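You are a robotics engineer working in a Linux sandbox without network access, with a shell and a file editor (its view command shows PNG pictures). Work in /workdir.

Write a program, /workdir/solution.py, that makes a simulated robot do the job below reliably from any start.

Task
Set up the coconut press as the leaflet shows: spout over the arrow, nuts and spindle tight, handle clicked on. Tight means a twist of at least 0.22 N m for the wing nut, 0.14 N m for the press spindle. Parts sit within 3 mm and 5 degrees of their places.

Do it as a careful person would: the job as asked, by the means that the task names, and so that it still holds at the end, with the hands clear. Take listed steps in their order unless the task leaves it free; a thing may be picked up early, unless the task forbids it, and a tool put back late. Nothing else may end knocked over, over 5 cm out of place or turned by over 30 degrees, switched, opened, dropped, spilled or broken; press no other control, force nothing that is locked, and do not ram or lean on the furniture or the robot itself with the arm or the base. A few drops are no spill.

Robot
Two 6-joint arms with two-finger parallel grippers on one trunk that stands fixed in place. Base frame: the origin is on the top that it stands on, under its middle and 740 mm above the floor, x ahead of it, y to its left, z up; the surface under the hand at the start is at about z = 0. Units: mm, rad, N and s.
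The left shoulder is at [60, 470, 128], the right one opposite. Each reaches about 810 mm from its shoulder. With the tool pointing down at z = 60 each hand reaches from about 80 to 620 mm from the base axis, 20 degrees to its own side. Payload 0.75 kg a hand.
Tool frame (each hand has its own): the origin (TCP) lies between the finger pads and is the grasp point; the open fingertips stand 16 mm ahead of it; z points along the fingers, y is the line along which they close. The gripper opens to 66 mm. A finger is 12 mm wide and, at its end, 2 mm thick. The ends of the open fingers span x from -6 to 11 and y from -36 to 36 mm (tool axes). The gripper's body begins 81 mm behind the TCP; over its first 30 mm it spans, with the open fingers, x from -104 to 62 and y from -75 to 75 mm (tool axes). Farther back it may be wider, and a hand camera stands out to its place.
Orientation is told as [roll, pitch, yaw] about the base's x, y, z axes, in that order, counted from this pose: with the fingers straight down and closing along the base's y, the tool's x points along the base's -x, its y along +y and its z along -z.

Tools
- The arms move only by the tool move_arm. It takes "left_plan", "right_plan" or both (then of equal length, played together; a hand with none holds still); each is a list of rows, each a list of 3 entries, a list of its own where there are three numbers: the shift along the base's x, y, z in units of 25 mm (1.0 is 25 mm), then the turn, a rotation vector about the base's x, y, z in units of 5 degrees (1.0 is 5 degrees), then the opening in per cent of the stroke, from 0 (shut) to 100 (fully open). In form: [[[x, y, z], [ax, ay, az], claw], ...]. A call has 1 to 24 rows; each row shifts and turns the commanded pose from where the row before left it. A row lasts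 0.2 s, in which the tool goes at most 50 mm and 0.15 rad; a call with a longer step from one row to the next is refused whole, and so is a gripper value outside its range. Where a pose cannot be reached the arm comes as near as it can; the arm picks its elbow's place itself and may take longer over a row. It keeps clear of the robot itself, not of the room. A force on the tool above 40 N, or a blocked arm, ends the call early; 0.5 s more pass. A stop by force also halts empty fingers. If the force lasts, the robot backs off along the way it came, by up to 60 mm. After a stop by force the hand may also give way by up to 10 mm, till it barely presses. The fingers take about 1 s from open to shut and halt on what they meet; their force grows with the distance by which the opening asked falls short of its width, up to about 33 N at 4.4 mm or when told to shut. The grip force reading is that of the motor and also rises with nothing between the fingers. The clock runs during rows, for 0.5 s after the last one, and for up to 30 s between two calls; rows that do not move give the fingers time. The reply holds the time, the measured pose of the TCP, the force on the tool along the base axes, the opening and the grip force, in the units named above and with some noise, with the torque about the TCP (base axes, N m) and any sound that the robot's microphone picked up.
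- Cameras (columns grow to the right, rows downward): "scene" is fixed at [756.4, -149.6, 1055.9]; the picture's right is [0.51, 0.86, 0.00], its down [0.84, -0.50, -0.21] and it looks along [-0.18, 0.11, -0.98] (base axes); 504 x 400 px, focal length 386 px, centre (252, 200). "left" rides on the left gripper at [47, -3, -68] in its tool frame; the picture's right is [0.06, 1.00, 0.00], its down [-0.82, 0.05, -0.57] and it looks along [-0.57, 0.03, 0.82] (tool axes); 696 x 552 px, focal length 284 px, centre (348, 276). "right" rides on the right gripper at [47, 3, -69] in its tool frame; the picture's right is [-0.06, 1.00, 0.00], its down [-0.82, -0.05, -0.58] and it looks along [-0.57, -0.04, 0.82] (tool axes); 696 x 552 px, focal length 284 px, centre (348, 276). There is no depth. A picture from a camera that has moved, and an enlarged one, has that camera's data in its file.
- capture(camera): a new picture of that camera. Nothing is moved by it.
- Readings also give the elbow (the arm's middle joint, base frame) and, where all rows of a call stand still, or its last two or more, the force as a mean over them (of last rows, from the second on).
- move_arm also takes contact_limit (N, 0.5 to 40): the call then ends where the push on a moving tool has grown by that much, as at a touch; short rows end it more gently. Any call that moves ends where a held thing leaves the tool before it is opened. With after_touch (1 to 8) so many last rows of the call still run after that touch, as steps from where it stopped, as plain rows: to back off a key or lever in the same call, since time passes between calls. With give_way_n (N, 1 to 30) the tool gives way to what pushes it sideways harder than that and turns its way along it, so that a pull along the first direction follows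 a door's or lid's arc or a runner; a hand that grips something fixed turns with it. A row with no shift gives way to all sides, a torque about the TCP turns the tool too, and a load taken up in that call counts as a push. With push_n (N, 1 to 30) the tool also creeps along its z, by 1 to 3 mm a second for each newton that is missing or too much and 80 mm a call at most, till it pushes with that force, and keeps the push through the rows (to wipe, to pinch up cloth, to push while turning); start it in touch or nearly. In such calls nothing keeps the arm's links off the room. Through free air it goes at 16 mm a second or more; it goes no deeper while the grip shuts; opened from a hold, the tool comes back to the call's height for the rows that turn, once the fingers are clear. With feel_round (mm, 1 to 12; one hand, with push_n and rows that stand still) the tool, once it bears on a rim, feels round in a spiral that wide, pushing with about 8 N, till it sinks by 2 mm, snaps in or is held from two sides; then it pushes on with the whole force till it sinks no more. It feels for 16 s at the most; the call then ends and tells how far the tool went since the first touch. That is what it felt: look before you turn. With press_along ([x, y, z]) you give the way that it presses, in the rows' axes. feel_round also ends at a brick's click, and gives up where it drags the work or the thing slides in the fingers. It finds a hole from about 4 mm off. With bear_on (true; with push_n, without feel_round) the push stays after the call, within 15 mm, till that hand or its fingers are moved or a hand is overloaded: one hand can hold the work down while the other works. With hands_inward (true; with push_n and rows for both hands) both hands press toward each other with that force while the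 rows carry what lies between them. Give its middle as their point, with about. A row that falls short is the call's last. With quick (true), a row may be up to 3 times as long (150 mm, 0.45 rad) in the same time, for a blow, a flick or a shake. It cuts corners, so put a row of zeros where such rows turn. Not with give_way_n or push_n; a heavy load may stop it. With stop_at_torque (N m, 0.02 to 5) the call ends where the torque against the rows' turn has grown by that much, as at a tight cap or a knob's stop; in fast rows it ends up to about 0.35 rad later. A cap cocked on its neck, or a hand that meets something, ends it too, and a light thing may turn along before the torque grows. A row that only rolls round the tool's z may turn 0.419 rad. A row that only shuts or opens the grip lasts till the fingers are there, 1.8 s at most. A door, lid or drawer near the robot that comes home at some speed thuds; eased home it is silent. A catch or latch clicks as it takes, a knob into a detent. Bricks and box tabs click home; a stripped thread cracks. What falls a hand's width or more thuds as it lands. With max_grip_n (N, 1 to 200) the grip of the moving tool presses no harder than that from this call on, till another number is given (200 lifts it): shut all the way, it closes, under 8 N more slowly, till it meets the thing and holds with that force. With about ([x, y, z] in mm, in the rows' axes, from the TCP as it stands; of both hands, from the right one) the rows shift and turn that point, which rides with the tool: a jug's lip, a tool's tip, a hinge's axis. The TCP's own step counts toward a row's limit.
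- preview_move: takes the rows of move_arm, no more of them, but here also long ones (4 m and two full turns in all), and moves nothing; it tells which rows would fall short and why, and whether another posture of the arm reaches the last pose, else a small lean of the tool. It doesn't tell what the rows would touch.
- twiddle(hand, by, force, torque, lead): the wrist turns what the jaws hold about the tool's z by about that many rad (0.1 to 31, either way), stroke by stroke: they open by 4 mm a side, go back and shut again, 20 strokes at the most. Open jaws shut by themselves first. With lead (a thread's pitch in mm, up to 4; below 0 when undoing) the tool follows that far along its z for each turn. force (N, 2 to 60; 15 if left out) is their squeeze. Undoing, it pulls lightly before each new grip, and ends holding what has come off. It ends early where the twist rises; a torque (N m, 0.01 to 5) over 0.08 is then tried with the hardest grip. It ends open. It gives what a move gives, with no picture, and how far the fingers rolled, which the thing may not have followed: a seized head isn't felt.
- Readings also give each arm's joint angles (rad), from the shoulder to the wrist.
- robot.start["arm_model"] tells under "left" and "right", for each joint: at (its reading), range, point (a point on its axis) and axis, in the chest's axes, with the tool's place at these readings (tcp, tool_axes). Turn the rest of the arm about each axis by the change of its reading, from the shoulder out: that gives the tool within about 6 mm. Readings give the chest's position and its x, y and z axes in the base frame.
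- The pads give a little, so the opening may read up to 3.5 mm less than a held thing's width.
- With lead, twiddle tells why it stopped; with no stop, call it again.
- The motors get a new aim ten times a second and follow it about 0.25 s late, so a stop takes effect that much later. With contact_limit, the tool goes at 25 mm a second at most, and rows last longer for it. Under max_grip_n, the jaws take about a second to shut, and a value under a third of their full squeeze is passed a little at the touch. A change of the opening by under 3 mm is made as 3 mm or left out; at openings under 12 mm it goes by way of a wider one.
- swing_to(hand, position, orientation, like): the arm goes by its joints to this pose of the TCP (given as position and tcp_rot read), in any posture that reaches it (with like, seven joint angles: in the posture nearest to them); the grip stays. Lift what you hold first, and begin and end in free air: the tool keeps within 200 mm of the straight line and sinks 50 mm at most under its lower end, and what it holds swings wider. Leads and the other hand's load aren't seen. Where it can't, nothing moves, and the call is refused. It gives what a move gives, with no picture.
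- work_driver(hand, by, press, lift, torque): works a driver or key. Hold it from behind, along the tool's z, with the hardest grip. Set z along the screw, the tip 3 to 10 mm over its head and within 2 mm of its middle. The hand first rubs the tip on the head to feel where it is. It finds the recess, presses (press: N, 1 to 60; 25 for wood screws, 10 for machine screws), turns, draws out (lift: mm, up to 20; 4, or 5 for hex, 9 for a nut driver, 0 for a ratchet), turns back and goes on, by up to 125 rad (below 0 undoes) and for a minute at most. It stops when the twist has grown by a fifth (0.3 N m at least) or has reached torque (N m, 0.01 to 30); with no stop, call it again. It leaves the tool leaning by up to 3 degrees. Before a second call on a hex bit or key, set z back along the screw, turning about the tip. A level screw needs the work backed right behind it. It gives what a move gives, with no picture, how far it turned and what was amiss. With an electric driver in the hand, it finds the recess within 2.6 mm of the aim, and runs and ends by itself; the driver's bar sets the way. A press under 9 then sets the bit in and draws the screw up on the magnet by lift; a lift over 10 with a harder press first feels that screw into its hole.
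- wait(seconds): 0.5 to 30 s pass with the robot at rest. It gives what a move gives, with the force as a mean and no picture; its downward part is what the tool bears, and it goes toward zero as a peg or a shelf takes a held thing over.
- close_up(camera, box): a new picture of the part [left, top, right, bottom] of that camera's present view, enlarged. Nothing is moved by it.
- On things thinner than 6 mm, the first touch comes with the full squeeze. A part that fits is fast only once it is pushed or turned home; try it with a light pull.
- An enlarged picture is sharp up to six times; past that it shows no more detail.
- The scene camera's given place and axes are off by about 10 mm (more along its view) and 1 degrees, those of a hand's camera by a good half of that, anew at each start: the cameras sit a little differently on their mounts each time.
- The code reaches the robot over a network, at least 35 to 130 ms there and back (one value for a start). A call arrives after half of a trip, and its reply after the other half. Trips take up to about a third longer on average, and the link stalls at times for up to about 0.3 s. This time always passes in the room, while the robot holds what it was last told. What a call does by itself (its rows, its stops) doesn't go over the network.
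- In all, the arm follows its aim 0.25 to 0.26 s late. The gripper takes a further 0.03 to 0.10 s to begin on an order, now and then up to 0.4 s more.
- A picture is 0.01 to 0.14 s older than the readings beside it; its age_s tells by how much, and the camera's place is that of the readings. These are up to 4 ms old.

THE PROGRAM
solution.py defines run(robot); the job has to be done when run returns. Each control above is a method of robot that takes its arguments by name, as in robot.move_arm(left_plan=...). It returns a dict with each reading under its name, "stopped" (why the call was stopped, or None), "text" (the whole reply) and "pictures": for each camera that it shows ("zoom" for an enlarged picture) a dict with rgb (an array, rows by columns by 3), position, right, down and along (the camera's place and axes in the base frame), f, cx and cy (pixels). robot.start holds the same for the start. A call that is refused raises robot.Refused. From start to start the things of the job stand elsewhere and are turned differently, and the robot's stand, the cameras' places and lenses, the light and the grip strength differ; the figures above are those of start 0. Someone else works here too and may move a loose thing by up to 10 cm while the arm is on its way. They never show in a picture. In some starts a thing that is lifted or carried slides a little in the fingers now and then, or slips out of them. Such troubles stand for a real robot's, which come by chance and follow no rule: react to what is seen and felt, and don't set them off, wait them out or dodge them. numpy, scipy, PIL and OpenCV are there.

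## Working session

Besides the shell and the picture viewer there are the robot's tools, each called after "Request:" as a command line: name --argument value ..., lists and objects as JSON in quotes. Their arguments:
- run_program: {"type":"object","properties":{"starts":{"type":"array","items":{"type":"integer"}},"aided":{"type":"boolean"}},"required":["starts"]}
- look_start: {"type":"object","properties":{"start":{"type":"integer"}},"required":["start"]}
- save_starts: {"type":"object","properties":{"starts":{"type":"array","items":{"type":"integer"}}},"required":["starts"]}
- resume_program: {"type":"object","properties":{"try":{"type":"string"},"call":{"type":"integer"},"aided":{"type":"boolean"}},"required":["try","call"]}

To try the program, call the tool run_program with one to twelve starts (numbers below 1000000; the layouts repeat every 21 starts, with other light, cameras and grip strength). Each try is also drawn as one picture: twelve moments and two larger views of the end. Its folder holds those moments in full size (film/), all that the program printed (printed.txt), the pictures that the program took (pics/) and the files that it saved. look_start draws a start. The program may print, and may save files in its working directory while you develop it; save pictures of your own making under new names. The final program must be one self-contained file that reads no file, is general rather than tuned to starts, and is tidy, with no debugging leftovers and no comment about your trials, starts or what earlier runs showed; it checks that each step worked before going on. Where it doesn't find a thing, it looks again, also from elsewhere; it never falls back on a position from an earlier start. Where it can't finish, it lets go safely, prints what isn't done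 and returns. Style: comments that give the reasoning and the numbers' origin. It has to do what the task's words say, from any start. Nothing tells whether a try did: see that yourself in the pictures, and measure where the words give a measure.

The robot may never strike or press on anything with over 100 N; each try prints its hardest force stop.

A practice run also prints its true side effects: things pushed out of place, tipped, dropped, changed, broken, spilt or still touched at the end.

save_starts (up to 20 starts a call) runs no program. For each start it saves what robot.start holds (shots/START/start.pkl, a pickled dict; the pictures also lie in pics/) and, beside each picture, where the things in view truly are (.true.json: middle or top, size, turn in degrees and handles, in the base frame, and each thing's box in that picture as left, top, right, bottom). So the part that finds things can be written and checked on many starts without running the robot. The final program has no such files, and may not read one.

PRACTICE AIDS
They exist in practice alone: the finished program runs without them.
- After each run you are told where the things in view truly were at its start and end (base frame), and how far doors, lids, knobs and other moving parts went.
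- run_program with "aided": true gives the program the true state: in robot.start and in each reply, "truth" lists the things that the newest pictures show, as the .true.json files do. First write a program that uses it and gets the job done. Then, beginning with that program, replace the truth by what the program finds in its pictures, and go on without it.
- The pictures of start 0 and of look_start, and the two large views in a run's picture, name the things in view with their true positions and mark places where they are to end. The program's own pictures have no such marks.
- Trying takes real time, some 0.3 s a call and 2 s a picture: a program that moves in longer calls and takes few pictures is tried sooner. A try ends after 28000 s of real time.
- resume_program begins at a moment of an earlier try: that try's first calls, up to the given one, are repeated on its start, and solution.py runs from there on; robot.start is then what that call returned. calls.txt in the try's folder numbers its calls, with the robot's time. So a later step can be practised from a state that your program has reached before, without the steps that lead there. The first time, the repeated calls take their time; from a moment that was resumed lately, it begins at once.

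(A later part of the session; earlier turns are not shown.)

```bash
cd /workdir; cat src/h_job.py src/i_press.py
```

```text
# ---------------------------------------------------------------- moving and finding

# Areas as (x0, x1, y0, y1): where the things are laid out for the job, and the whole table.
RIGHT, MIDDLE, LEFT = (310, 730, -510, -80), (230, 720, -200, 220), (370, 730, 90, 500)
TABLE = (180, 740, -600, 600)


def corners(area):
    return np.array([(x, y, z) for x in area[:2] for y in area[2:] for z in (0, 60)], float)


def tiles(area, side):
    """The area in equal parts of at most that side."""
    xs, ys = (np.linspace(a, b, 1 + int(np.ceil((b - a) / side))) for a, b in (area[:2], area[2:]))
    return [(*x, *y) for x in zip(xs, xs[1:]) for y in zip(ys, ys[1:])]


class Looker(Bench):
    """Takes the cameras to where they see."""

    def other(self, arm):
        return self.right if arm is self.left else self.left

    def nearest(self, point):
        return min(self.arms, key=lambda arm: norm(point - arm.links.shoulder))

    def travel(self, arm, goal):
        for leg in Room(self, arm).route(goal):
            if np.abs(leg[-1] - arm.links.q).max() > .01:
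                arm.follow(leg, 25. if arm.held else 40.)

    def parking(self, arm):
        """In front of the shoulder, where the arm hides little from the scene camera."""
        return shift(300, 500 * np.sign(arm.links.shoulder[1]), 260) @ pointing(0)

    def park(self, *arms):
        for arm in arms:
            if norm((arm.pose() - self.parking(arm))[:3, 3]) > 40:
                self.travel(arm, self.parking(arm))

    def look(self, arm, thing, *marks, at=None, margin=12., least=.35, moved=None):
        """One picture by the hand's camera, enlarged on the thing. True if the thing was seen."""
        picture = self.shoot(arm.camera, thing.skin() if at is None else at, margin)
        seen = self.observe(arm.camera, picture, thing, least, moved)
        for mark in marks:
            self.observe(arm.camera, picture, mark, least=.5)
        return seen

    def viewpoints(self, arm, point, distance, leans=(20, 40)):
        """Poses of the tool, within reach, from which its camera sees the point just past the fingertips."""
        leans = [spin(2, a * DEG) @ spin(1, -b * DEG) @ spin(2, -a * DEG) for a in range(0, 360, 30) for b in leans]
        turns = [R @ pointing(roll * DEG) for R in [np.eye(4), *leans] for roll in range(0, 360, 45)]
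        poses = [shift(*point - apply(R @ arm.camera.place, distance * unit((0, -.35, 1)))) @ R for R in turns]
        return [T for T in poses if arm.slack(arm.angles(T)) > .15]

    def go_to_any(self, arm, poses, room=25):
        """Takes the arm to the first of the poses that has room and a free way. False if there is none."""
        around = Room(self, arm)
        for T in itertools.islice((T for T in poses if around.clearance(arm.angles(T)) > room), 6):
            try:
                around.route(T)
            except Trouble:
                continue
            self.travel(arm, T)
            return True
        return False

    def watch(self, arm, thing, marks):
        """Takes the arm to where its camera tells best how the thing stands against the marks."""
        def doubt(T):
            saved = self.known.covariance.copy(), arm.links.q
            arm.links.q = arm.angles(T)
            arm.tool.loosen(STRAY, keep=0.)
            thing.loosen(spread(2., 2., 3., 3.))
            for body in (thing, *marks):
                matcher, seen = self.matcher(arm.camera, arm.camera.wide, body), inv(arm.camera.pose()) @ body.pose()
                points, _, normal = matcher.visible(seen, 4)
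                J = matcher.rates(seen, points, normal)
                self.accept(arm.camera, body, seen, J.T @ J / 4)
            total = np.trace(self.known.doubt(thing, marks[0])[3:, 3:])
            self.known.covariance, arm.links.q = saved
            return total

        room = Room(self, arm)
        poses = self.viewpoints(arm, thing.pose()[:3, 3], 220, (20, 40, 60))
        return self.go_to_any(arm, sorted((T for T in poses if room.clearance(arm.angles(T)) > 25), key=doubt))

    def overview(self, points):
        """A picture of these points from above by the nearer hand: (camera, picture), or None."""
        arm = self.nearest(points.mean(0))
        self.park(self.other(arm))
        poses = self.viewpoints(arm, points.mean(0), 300)
        if not self.go_to_any(arm, sorted(poses, key=lambda T: -(T @ arm.camera.place)[2, 3])):
            return None
        arm.grip(OPEN)  # shut fingers hide a third of the view
        return arm.camera, self.shoot(arm.camera, points)

    def find(self, thing):
        """Looks for a thing round its last place, then all over the table; from afar, then with the hands."""
        last = thing.pose()[:2, 3]
        side = np.clip(8 * thing.shape.radius, 150, 400)  # so that it is at least 60 pixels wide
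        areas = [tuple(np.add.outer(last, (-side / 2, side / 2)).flat)]
        areas += sorted(tiles(TABLE, side), key=lambda area: norm(corners(area).mean(0)[:2] - last))
        for some in (areas[:len(areas) // 4 + 1], areas[len(areas) // 4 + 1:]):
            self.park(*self.arms)
            for area in some:
                if self.search(thing, [(self.scene, self.shoot(self.scene, corners(area)), area)], least=.5, fallen=True):
                    return
            for area in some:
                view = self.overview(corners(area))
                if view and self.search(thing, [(*view, area)], least=.5, fallen=True):
                    return
        raise Trouble(f'the {thing.name} was not found')

    def survey(self):
        """Finds the things with the scene camera, first where they are laid out for the job."""
        for arm in self.arms:
            arm.anchor()
            arm.follow([arm.angles(self.parking(arm))], 45.)
        shots = {area: self.shoot(self.scene, corners(area)) for area in (RIGHT, MIDDLE, LEFT)}
        for thing, shot, area in ((self.base, MIDDLE, (430, 640, -100, 180)), (self.rack, LEFT, (480, 620, 200, 410)),
                                  (self.board, RIGHT, (480, 620, -400, -190)),
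                                  (self.leaflet, MIDDLE, (220, 360, -80, 130))):
            if not self.search(thing, [(self.scene, shots[shot], area)], (np.pi / 2, .4)):
                self.find(thing)
        right, middle, left = ([(self.scene, picture, area)] for area, picture in shots.items())
        x, y = self.rack.pose()[:2, 3]
        closer = [(self.scene, self.shoot(self.scene, corners(area)), area)
                  for area in tiles((x - 140, x + 140, y - 140, y + 140), 150)]
        for slab, things, views in ((self.board, (self.pan, self.basket, self.plate), right),
                                    (self.board, (self.bundle,), right + middle),
                                    (self.rack, (self.beam, self.handle), left),
                                    (self.rack, (self.spindle, *self.nuts), closer)):
            for thing in things:
                if not self.search(thing, views):
                    thing.place = slab.pose()  # where a wider search will begin

    def calibrate(self, arm):
        """Looks at the base three times, each time from where the tool's true pose is least certain."""
        def doubt(T):
            here, arm.links.q = arm.links.q, arm.angles(T)
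            total = np.trace(self.known.doubt(arm.tool, self.base)[3:, 3:])
            arm.links.q = here
            return total

        if not self.base.found:
            self.find(self.base)
        tried, seen = [], 0
        while seen < 3:
            poses = sorted(self.viewpoints(arm, apply(self.base.pose(), (0, 0, 50)), 280), key=doubt, reverse=True)
            # Before the first look the hand may be 25 mm from where it is read.
            poses = (T for T in poses if all(norm((T - U)[:3, 3]) > 40 for U in tried))
            if len(tried) > seen + 2 or not self.go_to_any(arm, poses, room=34):
                self.base.found = False
                raise Trouble(f'the {arm.side} camera does not show the base')
            tried.append(arm.pose())
            picture = self.shoot(arm.camera)
            seen += self.observe_fingers(arm, picture) and self.observe(arm.camera, picture, self.base, least=.5)
        self.park(arm)

    def arrow_turn(self):
        """0 or a half turn: on which of the base's long sides the brass arrow shows on the green paint."""
        patch = [(x, y, BASE_TOP) for x in range(-2, 3) for y in range(-65, -59)]
        for by_hand in (False, True):
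            view = self.overview(self.base.skin()) if by_hand else (
                self.scene, self.shoot(self.scene, self.base.skin(), 15))
            if view and self.observe(*view, self.base):
                camera, picture = view
                seen = inv(camera.pose()) @ self.base.pose()
                spots = [picture.project(apply(seen @ spin(2, turn), patch)) for turn in (0, np.pi)]
                red = [cv2.remap(picture.log, *uv.T[:, None].astype(np.float32), cv2.INTER_LINEAR)[0].mean(0)
                       @ (1, -1, 0) for uv in spots]
                if abs(red[0] - red[1]) > .3:
                    return np.pi * np.argmax(red)
        raise Trouble('the arrow on the base was not found')


# ---------------------------------------------------------------- handling

def in_fingers(thing, twist_deg, pivot_deg, slide, across):
    """A covariance for a held thing, which pivots and slides between the pads more easily than it leaves their plane."""
    A = adjoint(inv(thing.place))
    return A @ np.diag(np.square([twist_deg * DEG, pivot_deg * DEG, twist_deg * DEG, slide, across, slide])) @ A.T


class Handler(Looker):
    """Picks things up and puts them down."""

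    def see_held(self, arm, eye, *marks, at=None):
        """Has the camera of the arm eye see how the held thing sits; it may have slid in the fingers."""
        thing = arm.held
        thing.loosen(in_fingers(thing, .8, 1.2, .7, .4))
        return self.look(eye, thing, *marks, at=at, margin=20 if eye is arm else 40,
                         moved=in_fingers(thing, 5., 9., 6., 1.5))

    def check_held(self, arm, *marks, at=None):
        if arm.gap < HOLDS[arm.held.name].width - 5 or not self.see_held(arm, arm, *marks, at=at):
            raise Trouble(f'the {arm.held.name} is not in the hand as it was')

    def take(self, thing, arm, grasp):
        """Grips the thing, lifts it and sees how it sits in the hand."""
        hold = HOLDS[thing.name]
        self.park(self.other(arm))
        arm.grip(hold.opening, max_grip_n=200)
        self.travel(arm, arm.raised(thing.pose() @ grasp @ shift(z=-55), 0))
        thing.loosen(in_axes(thing.pose(), spread(4. if tilt_of(thing.pose()) > DEG else .5, 6., 3., 1.)))
        # Someone may move it while the hand comes, so it gets a second look from close by.
        for back in (-25, 0):
            if not self.look(arm, thing, least=.42, moved=in_axes(thing.pose(), spread(2., 10., 8., 1.))):
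                thing.found = False
                raise Trouble(f'the {thing.name} is not where it was')
            T = thing.pose() @ grasp @ shift(z=back)
            arm.line(T)
            arm.settle(T, within=(2., 2., 1.2, 1.5))
        arm.grip(0, max_grip_n=hold.force)
        if abs(arm.gap - hold.width) > 5:
            thing.found = False
            raise Trouble(f'the fingers missed the {thing.name}')
        thing.hand_to(arm.tool)
        thing.loosen(in_fingers(thing, 3., 3., 1.2, 1.2))
        arm.held = thing
        arm.line(shift(z=lift_of(thing, thing.pose())) @ arm.pose(), 8., free=False)
        self.check_held(arm)

    def way_in(self, arm, seat):
        """The turn about its axis with which the held thing best goes into the seat, or None."""
        choices = [(0., lifted(arm.carrying(seat.pose() @ S), seat.release, seat.rise), S) for S in twins(seat.period)]
        best = Room(self, arm).best(choices, arm.gap)

    def lower(self, arm, seat):
        """Carries the held thing over its seat and lets it down into it."""
        thing, turn, watcher = arm.held, self.way_in(arm, seat), None
        if turn is None:
            raise Trouble(f'the {thing.name} cannot be brought to its place in this grip')

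        def over(z):
            return seat.pose() @ turn @ shift(z=z)

        def height():
            return seat.miss(thing)[3]

        def look():
            both = np.vstack([thing.skin(), apply(over(0), thing.shape.skin)])
            self.check_held(arm, *seat.marks, at=both)
            if watcher:
                self.see_held(arm, watcher, *seat.marks, at=both)

        def home():
            look()
            return height() < seat.release + (.8 if seat.thread else 2)

        def slide():
            """Each step mends the drift of the last. Where it meets a rim, the soft arm presses with a few N."""
            sag = arm.sag.copy()
            for z in [*(z for z in seat.mouth - np.array([-1, 2, 10, 20]) if z > seat.release + 1), seat.release - 1]:
                arm.settle(over(z), thing, seat.within, tries=4)
                if height() > z + 3:
                    break
            arm.sag = sag  # what a touch seems to tell of it is wrong
            arm.relax()
            if home():
                return True
            if seat.marks and seat.miss(thing)[2] < 1.5:
                arm.press(3, 4)
                return home()
            return False

        def feel():
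            """The spiral makes a thing creep in the fingers; only the beam, with its two studs, gets several."""
            for _ in range(4 if thing is self.beam else 1):
                before = height()
                arm.press(6 if thing is self.beam else 4, 6, feel_round=2 if thing in self.nuts else 3)
                if home():
                    return True
                if height() > before - 1:
                    break
            return False

        def drop():
            """The fingers don't fit in beside it, so it is centred where their tips clear the rim by 4 mm."""
            tips = apply(inv(thing.pose()) @ arm.pose(), finger_shape(arm.gap).skin)[:, 2].min()
            goal = seat.mouth + 4 - tips
            arm.line(arm.carrying(over(goal + 4)), 5.)
            for _ in range(4):
                look()
                if arm.settle(over(goal), thing, seat.within, tries=0):
                    break
                arm.settle(over(goal), thing, seat.within)
            return seat.miss(thing)[2] < 2 and height() > goal - 2.5

        self.travel(arm, arm.carrying(over(seat.rise)))
        look()
        arm.line(arm.carrying(over(seat.mouth + 10)), 10.)
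        for attempt in range(6):
            # The beam hides the studs from the camera of the hand that holds it.
            if seat.marks and attempt == (0 if thing is self.beam else 2):
                watcher = self.other(arm) if self.watch(self.other(arm), thing, seat.marks) else None
            arm.settle(over(seat.mouth + 6), thing, (1., seat.within[1], 1.5, 2.))
< truncated lines 302-442 >
...+ int(norm((goal - start)[:3, 3]) / 15)
        pulls = [5 * unit((goal - start)[:3, 3]) for _ in self.arms]  # it slides at about 15 N in all
        for k in range(1, n + 4):
            wanted = [between(start, goal, min(k / n, 1)) @ G for G in grasps]
            self.together([arm.lead([arm.angles(T)])[0] + arm.give(pull)
                           for arm, T, pull in zip(self.arms, wanted, pulls)])
            behind = np.array([(T - arm.pose())[:3, 3] * (1, 1, 0) for arm, T in zip(self.arms, wanted)])
            # The posts keep their distance, so an error in it must not make the arms fight.
            across = unit((wanted[0] - wanted[1])[:3, 3] * (1, 1, 0))
            behind -= np.outer((behind - behind.mean(0)) @ across, across)
            if k >= n and max(norm(behind, axis=1)) < 4:
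                break
            for pull, way in zip(pulls, behind):
                pull += np.clip(.15 * way, -2, 2)
        self.together([arm.links.q + arm.sag for arm in self.arms])
        left, right = (apply(arm.pose() @ inv(G), (G[0, 3], 0, 0)) for arm, G in zip(self.arms, grasps))
        across = (left - right) * np.sign(grasps[0][0, 3])
        self.base.put(None, shift(*(left + right)[:2] / 2) @ spin(2, np.arctan2(across[1], across[0])),
                      spread(.05, 3., 5., .1))

    def fetch_base(self):
        """Slides the base to where the hands can work on it from above."""
        base = self.base
        if not base.found:
            self.find(base)
        goal = self.workplace()
        if norm((goal - base.pose())[:3, 3]) < 12:
            return
        grasps = [self.post_grasp(arm, goal) for arm in self.arms]
        try:
            for arm, G in zip(self.arms, grasps):
                arm.grip(40)
                self.travel(arm, base.pose() @ G @ shift(z=-60))
            for arm, G in zip(self.arms, grasps):
                if not self.look(arm, base):
                    raise Trouble('the base is not where it was')
                arm.line(base.pose() @ G)
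                arm.settle(base.pose() @ G, within=(2., 2., 1.5, 3.))
            for arm in self.arms:
                arm.grip(0)
                if abs(arm.gap - 14) > 3:
                    raise Trouble(f'the {arm.side} hand missed its post')
            self.slide_base(goal)
            for arm in self.arms:
                arm.grip(40)
                arm.line(arm.pose() @ shift(z=-60))
            if not any([self.look(arm, base) for arm in self.arms]):
                raise Trouble('the base is not where it was pulled to')
        except Trouble:
            base.found = False
            raise
        self.park(*self.arms)

    def upright(self, arm, thing, z, depth=8., stroke=0., turn=0.):
        """The most upright tool pose on the thing's axis that the arm reaches, closing at turn from its x.

        The height z lies depth mm behind the fingers' ends, and the wrist is rolled back for a stroke.
        """
        point = apply(thing.pose(), (0, 0, z))
        away = spin(2, np.arctan2(*(point - arm.links.shoulder)[1::-1]))
        for lean in np.arange(0, 30) * DEG:
            poses = [shift(*point) @ away @ spin(1, -lean) @ inv(away) @ S
                     @ pointing(yaw_of(thing.pose()) + np.pi / 2 + turn) @ shift(z=depth - 16)
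                     for S in twins(thing.period)]
            T = min(poses, key=lambda T: (arm.angles(T)[5] + stroke / 2 + .3) % (2 * np.pi))
            if arm.slack(arm.angles(T)) > .08:
                return T
        raise Trouble(f'the {arm.side} hand cannot get over the {thing.name}')

    def see_seated(self, camera, thing, doubt=spread(1., 4., .5, 1.)):
        """Sees how the thing stands against its seat; doubt: how it may have moved since the last look."""
        thing.loosen(doubt)
        picture = self.shoot(camera, thing.skin(), 25)
        self.observe_turn(camera, picture, thing)
        if not self.observe(camera, picture, thing, moved=spread(4., 15., 3., 3.)):
            thing.found = False
            raise Trouble(f'the {thing.name} is not where it was put')
        self.observe_turn(camera, picture, thing)
        for mark in thing.seat.marks:
            self.observe(camera, picture, mark, least=.5)

    def centre(self, bundle):
        """The bundle bounces aside as it lands; shut fingertips on its top drag it back to the middle."""
        seat = bundle.seat
        top = shift(*apply(seat.pose(), (0, 0, BUNDLE_HIGH)))
        poses = [(abs(lean - 20) / 40, top @ pointing(yaw * DEG, lean * DEG) @ shift(-8.8, 0, -16))
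                 for yaw in range(0, 360, 15) for lean in (10, 20, 30)]
        for arm in sorted(self.arms, key=lambda arm: norm((arm.pose() - top)[:3, 3])):
            best = Room(self, arm, {bundle: None}, alone=True).best([(c, lifted(T, 0, 45), T) for c, T in poses], 0)
            if best:
                break
        else:
            raise Trouble('neither hand gets into the basket')
        self.park(self.other(arm))
        self.travel(arm, shift(z=45) @ best[1])
        for attempt in range(8):
            arm.grip(OPEN)
            # Only its top shows, which tells little of its tilt and height; a flat foot settles these.
            bundle.put(seat.parent, seat.place, spread(.1, 1., 3., .3))
            if not self.look(arm, bundle, *seat.marks, margin=25, least=.3):
                bundle.found = False
                raise Trouble('the bundle does not lie in the basket')
            way = ((seat.pose() + self.basket.pose()) / 2 - bundle.pose())[:3, 3] * (1, 1, 0)
            if norm(way) < 1.1 + .15 * attempt or attempt == 7:
                return
            arm.grip(0)
            arm.drag(shift(*-way) @ best[1], way + 1.5 * unit(way))  # pads and cloth give by 1.5 mm first
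            arm.line(shift(z=45) @ arm.pose(), 8., free=False)

    def tighten(self, arm, thing, thread, drag):
        """Turns on in small steps till the twist is there. False if it isn't within a third of a turn.

        The reading holds the wrist's friction (drag), which wanders by up to 0.07 N m; hence 0.12 are
        added. A weak grip may be forced open before that; the bare twist then has to do.
        """
        z, turn, gap = thread.lock
        T = self.upright(arm, thing, z, stroke=2., turn=turn) @ shift(-3)
        arm.line(T, 8.)
        arm.settle(T, within=(1.5, 3., 1., 1.2))
        arm.grip(gap)
        gaps, twists = [arm.gap], []
        for _ in range(40):
            arm.roll(.05)
            gaps.append(arm.gap)
            twists.append(arm.twist - drag)
            if max(twists) > thread.tight + (.03 if arm.gap > min(gaps) + 1.5 else .12):
                arm.relax()
                return True
        return False

    def screw(self, thing):
        """Runs the thing down, stroke by stroke, till it binds on its seat, and tightens it."""
        seat, thread, width, drags = thing.seat, thing.seat.thread, HOLDS[thing.name].width, [.1]
        arm = self.nearest(thing.pose()[:3, 3])
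        self.park(self.other(arm))
        arm.grip(width + 9, max_grip_n=200)
        self.travel(arm, arm.raised(self.upright(arm, thing, thread.grip, stroke=thread.stroke) @ shift(z=-30), 0))
        arm.anchor()
        bound = False
        for stroke in range(int(seat.release / thread.pitch * 2 * np.pi / thread.stroke) + 8):
            if stroke < 2 or stroke % 4 == 0 or bound:
                self.see_seated(arm.camera, thing)
            low = seat.miss(thing)[3] < 2  # any higher, it is the fingers that bind
            if bound and low:
                tight = self.tighten(arm, thing, thread, np.median(drags))
                arm.grip(width + 9)
                self.see_seated(arm.camera, thing)
                if tight:
                    return self.back_off(arm)
            T = self.upright(arm, thing, thread.grip, stroke=thread.stroke)
            if stroke == 0 or bound:
                arm.line(T, 8.)
            arm.settle(T, within=(1.5, 3., 1.2, 1.5))
            arm.grip(width - 8)
            if abs(arm.gap - width) > 4:
                raise Trouble(f'the fingers missed the {thing.name}')
            if seat.miss(thing)[3] > seat.release - 1:  # a light push starts the thread
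                arm.play([arm.links.q + arm.sag + arm.give(-4 * UP)])
            start = arm.links.q[5]
            bound = not arm.roll(thread.stroke / 2 - arm.aim[5], .25, stop_at_torque=.6 * thread.tight if low else .18)
            drags += [] if bound else [arm.twist]
            turned = arm.links.q[5] - start
            thing.move(spin(2, -turned) @ shift(z=-thread.pitch * turned / (2 * np.pi)))
            arm.grip(width + 9, then=() if bound else arm.rolled(-thread.stroke))
        raise Trouble(f'the {thing.name} does not come tight')

    def click(self, thing):
        """Presses the handle home with a fingertip either side of the square, till the snap is heard."""
        def fast():
            sounds = self.left.sounds, self.right.sounds
            return sum(s.count('snap') - s.count('pop') for s in sounds) > 0

        arm = self.nearest(thing.pose()[:3, 3])
        if not fast():
            self.park(self.other(arm))
            arm.grip(18)
            self.travel(arm, arm.raised(self.upright(arm, thing, 16, 0) @ shift(z=-25), 0))
            self.see_seated(arm.camera, thing)
            T = self.upright(arm, thing, 20, 0) @ shift(-4)
            arm.line(T, 8.)
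            arm.settle(T, within=(2., 3., 1., 1.5))
            for force in (20, 25, 30):  # push fits take up to 25 N
                if not fast():
                    arm.press(force, 24)
            self.back_off(arm)
        if not fast():
            raise Trouble('the handle did not click')

    def sits(self, thing):
        """Whether the thing is in its seat, with a margin on the task's 3 mm and 5 degrees.

        What is screwed or clicked on only has to stand on its thread or square. The bundle shows
        poorly in the basket's shade; the plate's height tells later that it lies flat.
        """
        seat = thing.seat
        tilt, yaw, offset, height = seat.miss(thing)
        if thing is self.bundle:
            return tilt < 15 and offset < 7 and height < 10
        if seat.thread or thing is self.handle:
            return tilt < 8 and abs(yaw) < 4 and offset < 3 and -4 < height < seat.release + 2.5
        return tilt < 3 and abs(yaw) < 3.5 and offset < 2.8 and abs(height) < 2.2

    def seated(self, thing):
        """Like sits; but a thing that is there and seems not to sit first gets a look from the best side."""
        place = thing.pose()[:3, 3]
        if thing.at_seat(place) and not self.sits(thing):
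            arm = self.nearest(place)
            self.park(self.other(arm))
            if self.watch(arm, thing, thing.seat.marks):
                self.see_seated(arm.camera, thing)
        return self.sits(thing)

    def mount(self, thing):
        if not thing.found:
            self.find(thing)
        if not self.seated(thing):
            arm = self.bring(thing)
            if thing is not self.bundle:
                self.see_seated(arm.camera, thing, spread(0, 0, 0, 0))
            if not self.seated(thing):
                raise Trouble(f'the {thing.name} does not sit right')
        thing.hand_to(thing.seat.parent)
        if thing is self.bundle:
            self.centre(thing)
        elif thing.seat.thread:
            self.screw(thing)
        elif thing is self.handle:
            self.click(thing)

    def check(self):
        """With the hands clear, sees that what shows of the press is still in place."""
        self.park(*self.arms)
        for thing in (self.pan, self.beam, *self.nuts, self.handle):
            self.see_seated(self.scene, thing, spread(.5, 1., .5, .5))
            if not self.sits(thing):
                raise Trouble(f'the {thing.name} has left its place')

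    def seats(self, arrow):
        """Each part with its seat, as the leaflet shows it; the sizes are those of the shapes."""
        base, pan, basket, beam, spindle = self.base, self.pan, self.basket, self.beam, self.spindle
        floor = BASE_TOP + PAN_FLOOR
        studs = [shift(side * POST_X * np.sign(base.pose()[1, 0]), 0, SHOULDER_Z + BEAM_HIGH) for side in (-1, 1)]
        return [
            (pan, Seat([base], shift(z=BASE_TOP) @ spin(2, arrow), 2 * np.pi, 4.8, 150, (1., 1., .6))),
            (basket, Seat([base, pan], shift(z=floor), 0, 5.5, 148, (1., 10., .6))),
            (self.bundle, Seat([base, basket, pan], shift(z=floor), 0, 70, 148, (2., 10., .8), 37, 'drop')),
            (self.plate, Seat([base, basket, pan], shift(z=floor + BUNDLE_HIGH), 0, 15, 95, (1., 10., .5))),
            (beam, Seat([base], shift(z=SHOULDER_Z), np.pi, 27, 42, (.7, .3, .5), way='feel')),
            # A nut sinks 1.2 mm onto the stud's tip before its thread takes.
            *[(nut, Seat([base, beam], stud, 0, 9, 24, (1., 10., .7), 7.8, thread=NUT_THREAD))
              for nut, stud in zip(self.nuts, studs)],
            (spindle, Seat([beam, base], shift(z=-18.5), 0, 42.5, 52, (1., 10., .7), 11.5, thread=SPINDLE_THREAD)),
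            # The handle's catch bears it 2 mm over the collar.
            (self.handle, Seat([spindle, beam], shift(z=74), np.pi / 2, 14, 26, (1., 1.5, .7), 2))]

    def persist(self, step, *arguments):
        """Does a step, and after a mishap tries again."""
        for attempt in range(5):
            try:
                if attempt:
                    self.recover()
                return step(*arguments)
            except (Trouble, self.robot.Refused) as trouble:
                print(f'Mishap: {trouble}.')
                last = trouble
        raise Trouble(last)

    def prepare(self):
        """Finds all things, calibrates the arms, fetches the base and gives each part its seat."""
        self.persist(self.survey)
        for arm in self.arms:
            self.persist(self.calibrate, arm)
        for thing in self.things:
            if not thing.found:
                self.persist(self.find, thing)
        self.persist(self.fetch_base)
        for thing, seat in self.seats(self.persist(self.arrow_turn)):
            thing.seat = seat

    def give_up(self):
        try:
            self.persist(self.recover)
        except Trouble:
            print('The hands could not be taken clear.')
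            for arm in self.arms:
                arm.grip(OPEN)


def run(robot):
    job = Job(robot)
    left = [job.pan, job.basket, job.bundle, job.plate, job.beam, *job.nuts, job.spindle, job.handle]
    try:
        job.prepare()
        while left:
            job.persist(job.mount, left[0])
            left.pop(0)
        job.persist(job.check)
        print('The press is set up.')
    except Trouble as trouble:
        print(f"Gave up: {trouble}. Not done: {', '.join([thing.name for thing in left] + ['the last check'])}.")
        job.give_up()
```

```bash
cd /workdir; sed -n 295,420p src/h_job.py; sed -n 1,70p src/i_press.py
```

```text
        look()
        arm.line(arm.carrying(over(seat.mouth + 10)), 10.)
        for attempt in range(6):
            # The beam hides the studs from the camera of the hand that holds it.
            if seat.marks and attempt == (0 if thing is self.beam else 2):
                watcher = self.other(arm) if self.watch(self.other(arm), thing, seat.marks) else None
            arm.settle(over(seat.mouth + 6), thing, (1., seat.within[1], 1.5, 2.))
            look()
            arm.settle(over(seat.mouth + 3), thing, seat.within)
            way = 'feel' if seat.way == 'slide' and attempt in (2, 4) else seat.way
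            if {'slide': slide, 'feel': feel, 'drop': drop}[way]():
                break
        else:
            raise Trouble(f'the {thing.name} does not go into its place')
        # Pan, basket and plate each have a millimetre of play, which would add up, and the handle 6 degrees.
        for _ in range(3):
            _, yaw, offset, _ = seat.miss(thing)
            if seat.marks and seat.way == 'slide' and (abs(yaw) > 2 or offset > 1.2):
                arm.settle(over(seat.release + 1), thing, (2., 1., .6, 1.), tries=3)
                look()

    def let_go(self, arm, seat=None):
        thing = arm.held
        arm.grip(HOLDS[thing.name].opening, max_grip_n=200)
        arm.held = None
        if seat and seat.way == 'drop':
            thing.put(seat.parent, seat.place, spread(.2, 1., 3., .5))
        else:
            thing.hand_to(seat and seat.parent)
            thing.loosen(spread(2., 2., 1., 1.5))
        self.back_off(arm)

    def back_off(self, arm):
        arm.line(arm.raised(arm.pose() @ shift(z=-45), 0))

    def recover(self):
        """After a mishap: puts down what a hand still holds and takes both hands away."""
        for arm in sorted(self.arms, key=lambda arm: arm.held is not None):
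            thing = arm.held
            arm.anchor()
            if thing:
                arm.line(arm.raised(arm.pose(), arm.pose()[2, 3] + 30), 8., free=False)
                thing.loosen(spread(10., 10., 5., 5.))
                if arm.gap > .3 and self.see_held(arm, arm):
                    self.set_down(arm)
                else:
                    thing.hand_to(None)
                    thing.found, arm.held = False, None
            elif norm((arm.pose() - self.parking(arm))[:3, 3]) > 40:
                arm.grip(arm.gap + 12, max_grip_n=200)
                self.back_off(arm)
            self.park(arm)

    def set_down(self, arm):
        """Puts the held thing on a free place; failing that, straight down on whatever is under it."""
        thing = arm.held
        places = itertools.islice(free_places(self, thing, arm.pose()[:2, 3]), 40)
        for place in itertools.islice((place for place in places if self.way_in(arm, place) is not None), 2):
            try:
                self.lower(arm, place)
            except Trouble as trouble:
                print(f'Mishap: {trouble}.')
                continue
            return self.let_go(arm, place)
        for _ in range(4):  # a call goes down by 80 mm at the most
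            before = arm.pose()[2, 3]
            arm.press(2, 24)
            if arm.pose()[2, 3] > before - 5:
                break
        self.let_go(arm)
        thing.found = False

    def bring(self, thing):
        """Brings the thing into its seat, if need be by way of a new grip. Gives the arm that did it."""
        for _ in range(3):
            plan = plan_transfer(self, thing, thing.pose(), thing.seat)
            place, (arm, grasp, number) = (thing.seat, plan) if plan else plan_stopover(self, thing)
            thing.grasps_tried.append((arm.side, number))
            self.take(thing, arm, grasp)
            self.lower(arm, place)
            self.let_go(arm, place)
            thing.grasps_tried.pop()
            if place is thing.seat:
                return arm
            self.look(arm, thing, margin=25)
        raise Trouble(f'no grip brings the {thing.name} to its place')


# ---------------------------------------------------------------- the press

# The pitches were counted in close-ups. A wing nut looks the same after half a turn, the
# spindle's square after a quarter, so each stroke ends as the last one began.
NUT_THREAD = Thread(1.25, .22, np.pi, 17, (17, 60 * DEG, 24))  # the fingers' edges push the wings, like a fork
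SPINDLE_THREAD = Thread(3., .14, np.pi / 2, 64, (85.5, 0, 0))  # the pads clamp the square


class Job(Handler):
    def workplace(self):
        """Where both hands reach the press: as near to the leaflet as it goes.

        Midway between the shoulders neither hand stands upright over the spindle; 25 mm to one
        side one nearly does. The left side is better, since the rack is there.
        """
        leaflet = self.leaflet.pose()
        others = [thing for thing in self.things if thing.found and thing not in (self.base, self.leaflet)]
        places = []
        for y in range(-40, 60, 5):
            T = leaflet @ shift((y - leaflet[1, 3]) / leaflet[1, 0], -80)
            T = shift(*T[:2, 3]) @ spin(2, yaw_of(self.base.pose()) + wrap(yaw_of(T) - yaw_of(self.base.pose()), np.pi))
            room = min(apart(self.base.shape, T, thing.shape, thing.pose()) for thing in others)
            places.append((min(abs(T[1, 3] - 25), abs(T[1, 3] + 25) + 20) + 10 * max(10 - room, 0), T))
        return min(places, key=lambda place: place[0])[1]

    def post_grasp(self, arm, goal):
        """A grasp low on the arm's post, in the base's frame, that works from here to the goal.

        A post that is dragged along the pads creeps, at worst out of the tips, so a pad should push it.
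        """
        x = POST_X * np.sign(self.base.pose()[1, 0] * arm.links.shoulder[1])
        here, there = Room(self, arm), Room(self, arm, {self.base: goal})
        grasps = [((z - 45) / 30 + abs(lean - 45) / 40, shift(x, 0, z) @ pointing(yaw * DEG, lean * DEG) @ shift(-3))
                  for z in (45, 55, 65, 75, 85) for lean in (20, 30, 40, 50, 60) for yaw in range(0, 360, 15)]
        drag, choices = -unit((inv(self.base.pose()) @ goal)[:2, 3]), []
        for cost, G in grasps:
            outward = unit(G[:2, 2]) @ drag
            choices.append((cost + 2 * abs(outward) + 3 * max(outward, 0) + there.strain([goal @ G]),
                            [self.base.pose() @ G @ shift(z=z) for z in (0, -30, -60)], G))
        choices = [c for c in choices if c[0] < np.inf and there.clearance(arm.angles(goal @ c[2]), 40) > 7]
        best = here.best(choices, 40)
        if not best:
            raise Trouble(f'the {arm.side} hand cannot get at its post')
        return best[1]

    def together(self, aims):
        """Plays one aim for each arm at the same time."""
        n = max(len(arm.dense([aim], 12.)) for arm, aim in zip(self.arms, aims))
        reply = self.robot.move_arm(**{arm.side + '_plan': arm.rows(np.linspace(arm.aim, aim, n + 1)[1:])
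                                       for arm, aim in zip(self.arms, aims)})
        for arm in self.arms:
            arm.take_reply(reply)
        if reply['stopped']:
            raise Trouble(f"the arms were {reply['stopped']}")

    def slide_base(self, goal):
        """Each hand pulls at its post, the harder the farther it is behind."""
        start = self.base.pose()
        grasps = [inv(start) @ arm.pose() for arm in self.arms]
        n = 1 + int(norm((goal - start)[:3, 3]) / 15)
        pulls = [5 * unit((goal - start)[:3, 3]) for _ in self.arms]  # it slides at about 15 N in all
        for k in range(1, n + 4):
            wanted = [between(start, goal, min(k / n, 1)) @ G for G in grasps]
            self.together([arm.lead([arm.angles(T)])[0] + arm.give(pull)
                           for arm, T, pull in zip(self.arms, wanted, pulls)])
            behind = np.array([(T - arm.pose())[:3, 3] * (1, 1, 0) for arm, T in zip(self.arms, wanted)])
            # The posts keep their distance, so an error in it must not make the arms fight.
            across = unit((wanted[0] - wanted[1])[:3, 3] * (1, 1, 0))
```

```bash
cd /workdir; grep -v '^\s*$' runs/042_start10/printed.txt | cut -c1-190 | sed -n 20,175p
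```

```text
[123] take pan right lean 10/0 at [ 460.  -200.2   10. ]
   [138] right sees pan 0.69 n182 moved [ 0.1 -0.2  2.6] [ 2.   1.3 -0.7] err [ 0.2 -6.1 -0.5] yaw -0.4 tilt 0.9/1
   gap 1.0 32.5
   [142] right sees pan 0.77 n198 moved [0.6 0.7 0.5] [-0.5  0.2 -5.4] err [-1.3 -4.9  0.5] yaw -0.5 tilt 1.0/1
   [142] r tilt 1.1 yaw 0.5 off 5.0 h 143.6 xy [-1.1 -4.7] f [0.7 2.1 1.1]
   [149] r tilt 1.0 yaw -0.4 off 0.7 h 11.9 xy [0.4 0.2] f [-2.4 -3.4 -2.5]
   [171] r tilt 0.8 yaw -1.2 off 1.7 h 2.3 xy [ 1.5 -0. ] f [-2.  -2.  -1.4]
   [174] r tilt 0.9 yaw 0.3 off 1.3 h 11.8 xy [ 1.4 -0.4] f [ 2.3  3.1 -0.7]
   [186] r tilt 0.6 yaw -0.2 off 0.6 h 0.7 xy [ 0.4 -0.3] f [-0.6 -1.7 -2.3]
   [189] SEATED pan tilt 0.3 yaw -0.1 off 1.1 h -0.1 xy [ 0.9 -0.6] TRUE rel [15.  2. 31.] yaw 0.0 tilt 0
== 1pan done at call 189, sim 313s real 350s
[189] take basket right lean 20/0 at [ 366.2 -365.9    7.3]
   [195] right sees basket 0.80 n257 moved [ 0.9 -1.1  0. ] [ 1.4  1.8 -1.7] err [-0.3 -5.   1. ] yaw 0.0 tilt 9.3/9
   [201] right sees basket 0.74 n179 moved [ 0.1 -0.2  1.5] [-0.7  2.  -0.6] err [-0.9 -5.4  0.8] yaw 0.0 tilt 9.5/10
   gap 3.1 32.9
   [206] r tilt 0.7 yaw 0.0 off 3.8 h 142.0 xy [-1.3 -3.3] f [ 1.7  2.5 -1.7]
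   [209] r tilt 0.6 yaw 0.0 off 0.8 h 10.9 xy [ 0.8 -0.9] f [ 2.3  3.9 -1.4]
   [222] r tilt 0.7 yaw 0.0 off 1.3 h 0.9 xy [ 0.6 -1.3] f [0.9 0.6 1.7]
   [226] r tilt 0.2 yaw 0.0 off 1.2 h 0.5 xy [0.3 1.1] f [0.2 1.9 0. ]
   [230] r tilt 0.3 yaw 0.0 off 0.4 h 0.9 xy [ 0.2 -0.5] f [ 3.5  4.1 -0.8]
   [233] SEATED basket tilt 0.3 yaw 0.0 off 0.5 h 0.1 xy [0.4 0. ] TRUE rel [ 0.  0. 57.] yaw -165.0 tilt 0
== 2basket done at call 233, sim 373s real 421s
[233] take bundle right lean 25/0 at [ 495.9 -337.9   10. ]
   [238] right sees bundle 0.72 n143 moved [-0.  -0.1 -0. ] [1.4 2.4 1.2] err [-1.  -6.8 -0.1] yaw 0.0 tilt 0.0/0
   gap 55.2 6.8
   [251] right sees bundle 0.70 n86 moved [-0.2  0.2  0. ] [-0.1 -0.1 -2.9] err [-0.7 -5.3  2.5] yaw 0.0 tilt 0.3/2
   [251] r tilt 0.1 yaw 0.0 off 3.7 h 146.0 xy [ 0.8 -3.7] f [5.1 6.9 1.6]
   [256] r tilt 0.6 yaw 0.0 off 0.5 h 73.7 xy [-0.6  0.4] f [-1.   0.1 -2.1]
   [258] r tilt 0.3 yaw 0.0 off 3.8 h 42.9 xy [-1.9 -3.3] f [1.  1.1 1. ]
   [261] r tilt 0.3 yaw 0.0 off 0.6 h 34.0 xy [0.5 0. ] f [-0.3  1.5  0. ]
   [268] right sees bundle 0.54 n74 moved [ 0.  0. -0.] [-3.4  1.1  1.1] err [-0.2 -5.  -0.9] yaw 0.0 tilt 0.0/0
   drag [1.5 4.3] TRUE rel [-1. -3. 50.] yaw -168.0 tilt 0
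   [278] right sees bundle 0.52 n75 moved [ 0.  0. -0.] [-1.6  0.6  0.8] err [ 0.  -4.5 -0.9] yaw 0.0 tilt 0.0/0
   drag [0.8 2.9] TRUE rel [-1. -2. 50.] yaw -168.0 tilt 0
   [289] right sees bundle 0.52 n78 moved [ 0.  0. -0.] [-0.7 -0.2  0.9] err [-0.3 -4.6 -0.9] yaw 0.0 tilt 0.0/0
   centred tilt 0.0 yaw 0.0 off 0.6 h 0.1 xy [-0.4 -0.5]  TRUE rel [ 0. -1. 50.] yaw -168.0 tilt 0
== 3bundle done at call 289, sim 452s real 510s
[289] take plate right lean 30/0 at [ 621.7 -330.6   10. ]
   [295] right sees plate 0.77 n218 moved [ 0.1 -0.3  0. ] [ 1.3  3.1 -1.8] err [ 0.8 -4.8 -0.8] yaw 0.0 tilt 0.2/0
   gap 20.9 33.3
   [313] right sees plate 0.78 n144 moved [ 0.7 -1.2  0. ] [ 0.6  0.4 -2.2] err [ 1.  -5.  -0.6] yaw 0.0 tilt 1.6/1
   [313] r tilt 1.5 yaw 0.0 off 5.3 h 94.9 xy [-1.9 -5.3] f [3.6 8.  1.6]
   [319] r tilt 0.6 yaw 0.0 off 0.5 h 19.2 xy [ 0.3 -0.6] f [ 1.4  1.9 -0.6]
   [340] r tilt 0.7 yaw 0.0 off 1.2 h 1.2 xy [ 0.8 -1. ] f [-1.9 -1.9 -2.6]
   [344] r tilt 3.1 yaw 0.0 off 1.5 h 0.9 xy [0.5 0.3] f [ 0.  -1.5 -2.1]
   [348] r tilt 3.0 yaw 0.0 off 1.7 h 1.7 xy [0.9 0. ] f [ 0.6  0.6 -1.4]
   [352] r tilt 3.0 yaw 0.0 off 2.1 h 1.8 xy [0.9 0.8] f [ 0.1 -0.7 -1.7]
   [355] right sees plate 0.69 n137 moved [ 1.3  2.6 -0. ] [-0.3 -0.8 -3.9] err [ 1.7 -3.9 -0.4] yaw 0.0 tilt 0.3/0
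   [355] SEATED plate tilt 0.2 yaw 0.0 off 1.3 h -0.5 xy [1.  0.8] TRUE rel [-3.  0. 95.] yaw -118.0 tilt 0
== 4plate done at call 355, sim 521s real 600s
[355] take beam left lean 25/4 at [654.3 333.2  29. ]
   [361] left sees beam 0.93 n289 moved [-0.1 -0.1 -0.1] [ 1.1  0.4 -1.1] err [ 0.8 -4.8 -0.4] yaw -0.0 tilt 0.1/0
   gap 29.7 33.2
   [371] left sees beam 0.85 n218 moved [ 0.2 -0.2  0.1] [-0.1  0.1 -3.4] err [-0.4 -4.3 -0.1] yaw 0.2 tilt 0.4/1
   [371] l tilt 0.5 yaw 0.2 off 0.7 h 41.1 xy [-0.7 -0.2] f [ 4.1 -4.4 -1.6]
   [376] l tilt 0.2 yaw -0.0 off 0.3 h 32.0 xy [-0.3  0.2] f [ 2.8 -3.  -2.8]
   [377] r tilt 0.1 yaw -0.2 off 0.4 h 31.2 xy [-0.2  0.3] f [ 2.8 -3.  -2.8]
   [379] pressed 6 {'feel_round': 3}
   [380] l tilt 0.5 yaw -0.7 off 0.8 h -0.4 xy [ 0.6 -0.2] f [ 3.4 -4.2  0.1]
   [381] r tilt 0.4 yaw -0.5 off 0.7 h -0.2 xy [0.7 0. ] f [ 3.4 -4.2  0.1]
   [384] left sees beam 0.90 n231 moved [ 0.2  0.2 -0.2] [-0.2  0.3 -2.6] err [-0.2 -5.6  0.2] yaw 0.4 tilt 0.3/0
   [384] SEATED beam tilt 0.2 yaw -0.6 off 0.6 h 0.0 xy [ 0.5 -0.1] TRUE rel [  0.   1. 145.] yaw -1.0 tilt 0
== 5beam done at call 384, sim 583s real 702s
[384] take wing nut left lean 25/0 at [576.6 265.1  29. ]
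   gap 36.9 32.9
   [401] l tilt 0.0 yaw 0.0 off 3.5 h 21.9 xy [-1.7  3.1] f [-3.4  6.5 -2.7]
   [405] l tilt 0.1 yaw 0.0 off 0.6 h 16.6 xy [-0.6 -0. ] f [ 2.3 -2.9  1.7]
   [423] left sees base 0.00 n0 NO moved [0. 0. 0.] [0. 0. 0.] err [-0.5 -5.   0. ] yaw 0.0 tilt 0.0/0
   [423] l tilt 1.0 yaw 0.0 off 0.2 h 9.3 xy [-0.3  0.2] f [-3.8  5.  -2.7]
   [425] pressed 3 {}
   [426] left sees base 0.00 n0 NO moved [0. 0. 0.] [0. 0. 0.] err [-0.5 -5.   0. ] yaw 0.0 tilt 0.0/0
   [426] l tilt 2.3 yaw 0.0 off 0.4 h 8.7 xy [0. 0.] f [-1.2  2.1 -2.2]
   [428] left sees base 0.00 n4 NO moved [0. 0. 0.] [0. 0. 0.] err [-0.5 -5.   0. ] yaw 0.0 tilt 0.0/0
   [428] l tilt 0.8 yaw 0.0 off 0.1 h 13.9 xy [0.2 0. ] f [ 5.3 -6.8  0.3]
   [435] left sees base 0.00 n0 NO moved [0. 0. 0.] [0. 0. 0.] err [-0.5 -5.   0. ] yaw 0.0 tilt 0.0/0
   [435] l tilt 0.3 yaw 0.0 off 0.2 h 7.6 xy [-0.3  0. ] f [ 1.9 -3.2  2.7]
   [438] left sees base 0.00 n0 NO moved [0. 0. 0.] [0. 0. 0.] err [-0.5 -5.   0. ] yaw 0.0 tilt 0.0/0
   [438] SEATED wing nut tilt 0.6 yaw 0.0 off 0.1 h 7.5 xy [-0.2 -0. ] TRUE rel [  6. -72. 170.] yaw -74.0 tilt 0
   [445] SEATED wing nut tilt 0.2 yaw 0.0 off 0.1 h 7.4 xy [-0.1 -0. ] TRUE rel [  6. -72. 170.] yaw -74.0 tilt 0
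   [453] SEATED wing nut tilt 0.1 yaw 0.0 off 0.2 h 6.8 xy [-0.1 -0. ] TRUE rel [  6. -72. 169.] yaw -221.0 tilt 0
   [475] SEATED wing nut tilt 0.0 yaw 0.0 off 0.2 h 4.9 xy [-0.1 -0.1] TRUE rel [  6. -72. 167.] yaw -40.0 tilt 0
   [506] SEATED wing nut tilt 0.1 yaw 0.0 off 0.2 h 2.6 xy [-0.1 -0.1] TRUE rel [  6. -72. 165.] yaw -40.0 tilt 0
   [535] SEATED wing nut tilt 0.3 yaw 0.0 off 0.2 h 0.4 xy [-0.1 -0.1] TRUE rel [  6. -72. 162.] yaw -40.0 tilt 0
   [539] STOPPED stopped in row 6 (right hand): the torque grew by the amount asked; the commanded pose is now the measured one
   stroke False q5 -0.77 twist 0.06 gap 36.9
   [542] SEATED wing nut tilt 0.6 yaw 0.0 off 0.2 h 0.3 xy [-0.1 -0.1] TRUE rel [  6. -72. 162.] yaw -90.0 tilt 0
   [542] tighten drag 0.07: 0.01/23.9 0.04/23.9 0.01/23.9 0.05/23.9 0.02/23.9 0.04/23.9 0.09/24.3 0.34/24.8 0.51/25.7 -> True lean 0
   [562] SEATED wing nut tilt 0.0 yaw 0.0 off 0.0 h 0.2 xy [0. 0.] TRUE rel [  6. -72. 162.] yaw -91.0 tilt 0
== 6nut done at call 563, sim 827s real 1072s
[563] take wing nut left lean 0/0 at [573.9 340.1  29. ]
   gap 36.9 33.2
   [585] left sees wing nut 0.84 n213 moved [0.1 0.5 0. ] [-0.1 -0.  -3.3] err [-0.2 -4.5  0.6] yaw 0.2 tilt 0.5/1
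   [585] l tilt 0.5 yaw 0.0 off 1.5 h 22.2 xy [ 0.1 -1.6] f [ 0.4 -0.7  1.2]
   [590] l tilt 0.5 yaw 0.0 off 0.7 h 15.0 xy [-0.5 -0.6] f [ 2.9 -2.9  0.8]
   [606] l tilt 3.5 yaw 0.0 off 0.1 h 9.3 xy [0.5 0.2] f [ 0.1 -1.2 -1.3]
   [608] pressed 3 {}
   [609] l tilt 4.4 yaw 0.0 off 0.5 h 9.6 xy [0.3 0.1] f [-3.6  4.5 -2.8]
   [611] l tilt 0.7 yaw 0.0 off 1.7 h 13.5 xy [-1.5  0.7] f [ 3.5 -5.2  0.3]
   [619] l tilt 0.2 yaw 0.0 off 0.2 h 7.7 xy [-0.1 -0.1] f [ 1.6 -1.1  2.7]
   [622] SEATED wing nut tilt 0.2 yaw 0.0 off 0.1 h 7.7 xy [-0.1 -0.1] TRUE rel [ -7.  72. 170.] yaw -58.0 tilt 0
   [626] SEATED wing nut tilt 0.2 yaw 0.0 off 0.2 h 7.7 xy [-0.1 -0.1] TRUE rel [ -7.  72. 170.] yaw -58.0 tilt 0
   [633] SEATED wing nut tilt 0.1 yaw 0.0 off 0.1 h 7.2 xy [ 0.  -0.2] TRUE rel [ -7.  72. 169.] yaw -144.0 tilt 0
   [649] SEATED wing nut tilt 0.2 yaw 0.0 off 0.2 h 5.1 xy [ 0.1 -0.2] TRUE rel [ -7.  72. 167.] yaw 35.0 tilt 0
   [665] SEATED wing nut tilt 0.3 yaw 0.0 off 0.1 h 2.6 xy [ 0.1 -0.2] TRUE rel [ -7.  72. 165.] yaw 37.0 tilt 0
   [680] SEATED wing nut tilt 0.4 yaw 0.0 off 0.1 h 0.3 xy [ 0.1 -0.2] TRUE rel [ -7.  72. 162.] yaw 37.0 tilt 0
   [684] STOPPED stopped in row 10 (left hand): the torque grew by the amount asked; the commanded pose is now the measured one
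   stroke False q5 0.24 twist -0.23 gap 36.9
   [687] SEATED wing nut tilt 0.3 yaw 0.0 off 0.1 h 0.2 xy [-0.  -0.1] TRUE rel [ -7.  72. 162.] yaw -69.0 tilt 0
   [687] tighten drag 0.08: 0.03/23.8 0.05/23.8 0.04/23.8 0.05/23.8 0.05/23.8 0.03/23.8 0.07/24.0 0.43/24.6 -> True lean 0
   [708] SEATED wing nut tilt 0.3 yaw 0.0 off 0.1 h 0.4 xy [-0.1 -0.1] TRUE rel [ -7.  72. 162.] yaw -70.0 tilt 0
== 7nut done at call 709, sim 1027s real 1408s
[709] take spindle left lean 15/0 at [491.8 407.5   5. ]
   [720] left sees spindle 0.68 n163 moved [-0.5 -1.6  0.1] [ 2.1  0.  -0.2] err [ 0.2 -4.8  0.4] yaw 0.0 tilt 0.7/1
   gap 31.0 32.4
   [724] l tilt 0.6 yaw 0.0 off 1.7 h 48.3 xy [-0.7 -1.9] f [-4.   6.1 -4.3]
   [729] l tilt 0.2 yaw 0.0 off 0.5 h 48.9 xy [-0.1  0.4] f [ 0.8 -1.8  0.1]
   [757] l tilt 0.4 yaw 0.0 off 0.1 h 11.2 xy [-0.3 -0.3] f [ 0.3 -1.1  0.6]
   [760] SEATED spindle tilt 0.2 yaw 0.0 off 0.3 h 11.5 xy [-0.3 -0.3] TRUE rel [  0.   1. 170.] yaw -62.0 tilt 0
   [765] SEATED spindle tilt 0.3 yaw 0.0 off 0.3 h 11.3 xy [-0.2 -0.4] TRUE rel [  0.   1. 170.] yaw -62.0 tilt 0
   [772] SEATED spindle tilt 0.6 yaw 0.0 off 0.1 h 10.4 xy [ 0.1 -0.5] TRUE rel [  0.   1. 169.] yaw -105.0 tilt 0
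   [792] SEATED spindle tilt 0.6 yaw 0.0 off 0.2 h 8.1 xy [ 0.4 -0.6] TRUE rel [  0.   1. 167.] yaw -15.0 tilt 0
   [808] SEATED spindle tilt 0.7 yaw 0.0 off 0.3 h 5.0 xy [ 0.6 -0.6] TRUE rel [  0.   1. 164.] yaw -16.0 tilt 0
   [837] SEATED spindle tilt 0.8 yaw 0.0 off 0.3 h 1.9 xy [ 0.5 -0.5] TRUE rel [  0.   1. 161.] yaw -18.0 tilt 0
   [854] SEATED spindle tilt 0.7 yaw 0.0 off 0.3 h -0.9 xy [ 0.5 -0.6] TRUE rel [  0.   1. 158.] yaw -17.0 tilt 0
   [856] STOPPED stopped in row 3 (left hand): the torque grew by the amount asked; the commanded pose is now the measured one
   stroke False q5 -0.29 twist 0.06 gap 31.0
   [859] SEATED spindle tilt 0.7 yaw 0.0 off 0.4 h -0.9 xy [ 0.7 -0.6] TRUE rel [  0.   1. 158.] yaw -45.0 tilt 0
   [859] tighten drag 0.06: 0.21/9.5 0.23/9.5 0.28/9.5 0.26/9.5 0.26/9.5 0.30/9.5 0.28/9.5 0.42/9.8 -> True lean 2
   [875] SEATED spindle tilt 0.5 yaw 0.0 off 0.4 h -0.8 xy [ 0.  -0.7] TRUE rel [  0.   1. 158.] yaw -63.0 tilt 0
== 8spindle done at call 876, sim 1232s real 1745s
[876] take handle left lean 15/0 at [475.5 296.3  29. ]
   gap 22.8 32.4
   [895] left sees spindle 0.53 n19 moved [-0.  0.  0.] [ 0.3 -0.4  0.1] err [-0.7 -5.4 -0.2] yaw 0.3 tilt 0.6/0
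   [895] l tilt 0.1 yaw 0.0 off 0.4 h 27.9 xy [-0.1  0.4] f [ 3.7 -6.6  1.7]
   [899] left sees spindle 0.47 n20 NO moved [0.  0.1 0. ] [-0.5  0.   0.1] err [-0.7 -5.4 -0.2] yaw 0.3 tilt 0.6/0
   [899] l tilt 0.2 yaw -0.1 off 0.5 h 18.1 xy [-0.1 -0.4] f [ 1.5 -3.1  0.9]
   [908] left sees spindle 0.50 n19 NO moved [0. 0. 0.] [ 0.1 -0.1  0.2] err [-0.7 -5.4 -0.2] yaw 0.3 tilt 0.6/0
   [908] l tilt 0.8 yaw -0.3 off 0.8 h 1.4 xy [ 0.1 -0.9] f [ 3.1 -3.   4. ]
   [911] left sees spindle 0.50 n34 moved [ 0.  0. -0.] [-0.2 -0.5 -0.4] err [-0.7 -5.4 -0.2] yaw 0.3 tilt 0.6/0
   [911] SEATED handle tilt 0.7 yaw -0.5 off 0.7 h 1.0 xy [-0.2 -0.8] TRUE rel [  0.   0. 197.] yaw 27.0 tilt 0
   [915] left sees spindle 0.54 n29 moved [ 0.1 -0.1 -0. ] [ 0.2 -0.7  0.2] err [-0.7 -5.5 -0.3] yaw 0.3 tilt 0.6/0
   [915] SEATED handle tilt 0.7 yaw -0.3 off 0.5 h 0.9 xy [-0.5 -0.3] TRUE rel [  0.   0. 197.] yaw 27.0 tilt 0
   [917] heard: snap
   [918] pressed 20 {}
== 9handle done at call 919, sim 1287s real 1822s
   [923] SEATED pan tilt 0.3 yaw -0.2 off 0.6 h 0.1 xy [-0.2 -0.5] TRUE rel [15.  1. 31.] yaw 0.0 tilt 0
   [924] SEATED beam tilt 0.1 yaw -0.5 off 0.9 h 0.1 xy [ 0.8 -0. ] TRUE rel [  0.   1. 145.] yaw 0.0 tilt 0
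   [925] scene sees base 0.48 n225 NO moved [ 0. -0.  0.] [-0.1 -0.1  0. ] err [-0.7 -4.7  0. ] yaw 0.0 tilt 0.0/0
   [925] SEATED wing nut tilt 0.1 yaw 0.0 off 0.3 h 0.4 xy [ 0.3 -0. ] TRUE rel [  6. -72. 162.] yaw -91.0 tilt 0
   [926] scene sees base 0.51 n252 moved [-0.   0.1  0. ] [-0.1 -0.1  0.1] err [-0.7 -4.6  0. ] yaw 0.0 tilt 0.0/0
   [926] SEATED wing nut tilt 0.3 yaw 0.0 off 0.5 h 0.4 xy [ 0.4 -0. ] TRUE rel [ -7.  72. 162.] yaw -70.0 tilt 0
   [927] scene sees spindle 0.46 n18 NO moved [ 0.1 -0.1 -0. ] [-0. -0.  0.] err [-1.  -4.8 -0.3] yaw 0.4 tilt 0.7/0
   [927] SEATED handle tilt 0.8 yaw -0.5 off 0.3 h 0.7 xy [-0.2 -0.3] TRUE rel [  0.   1. 196.] yaw 27.0 tilt 0
ALL DONE
```

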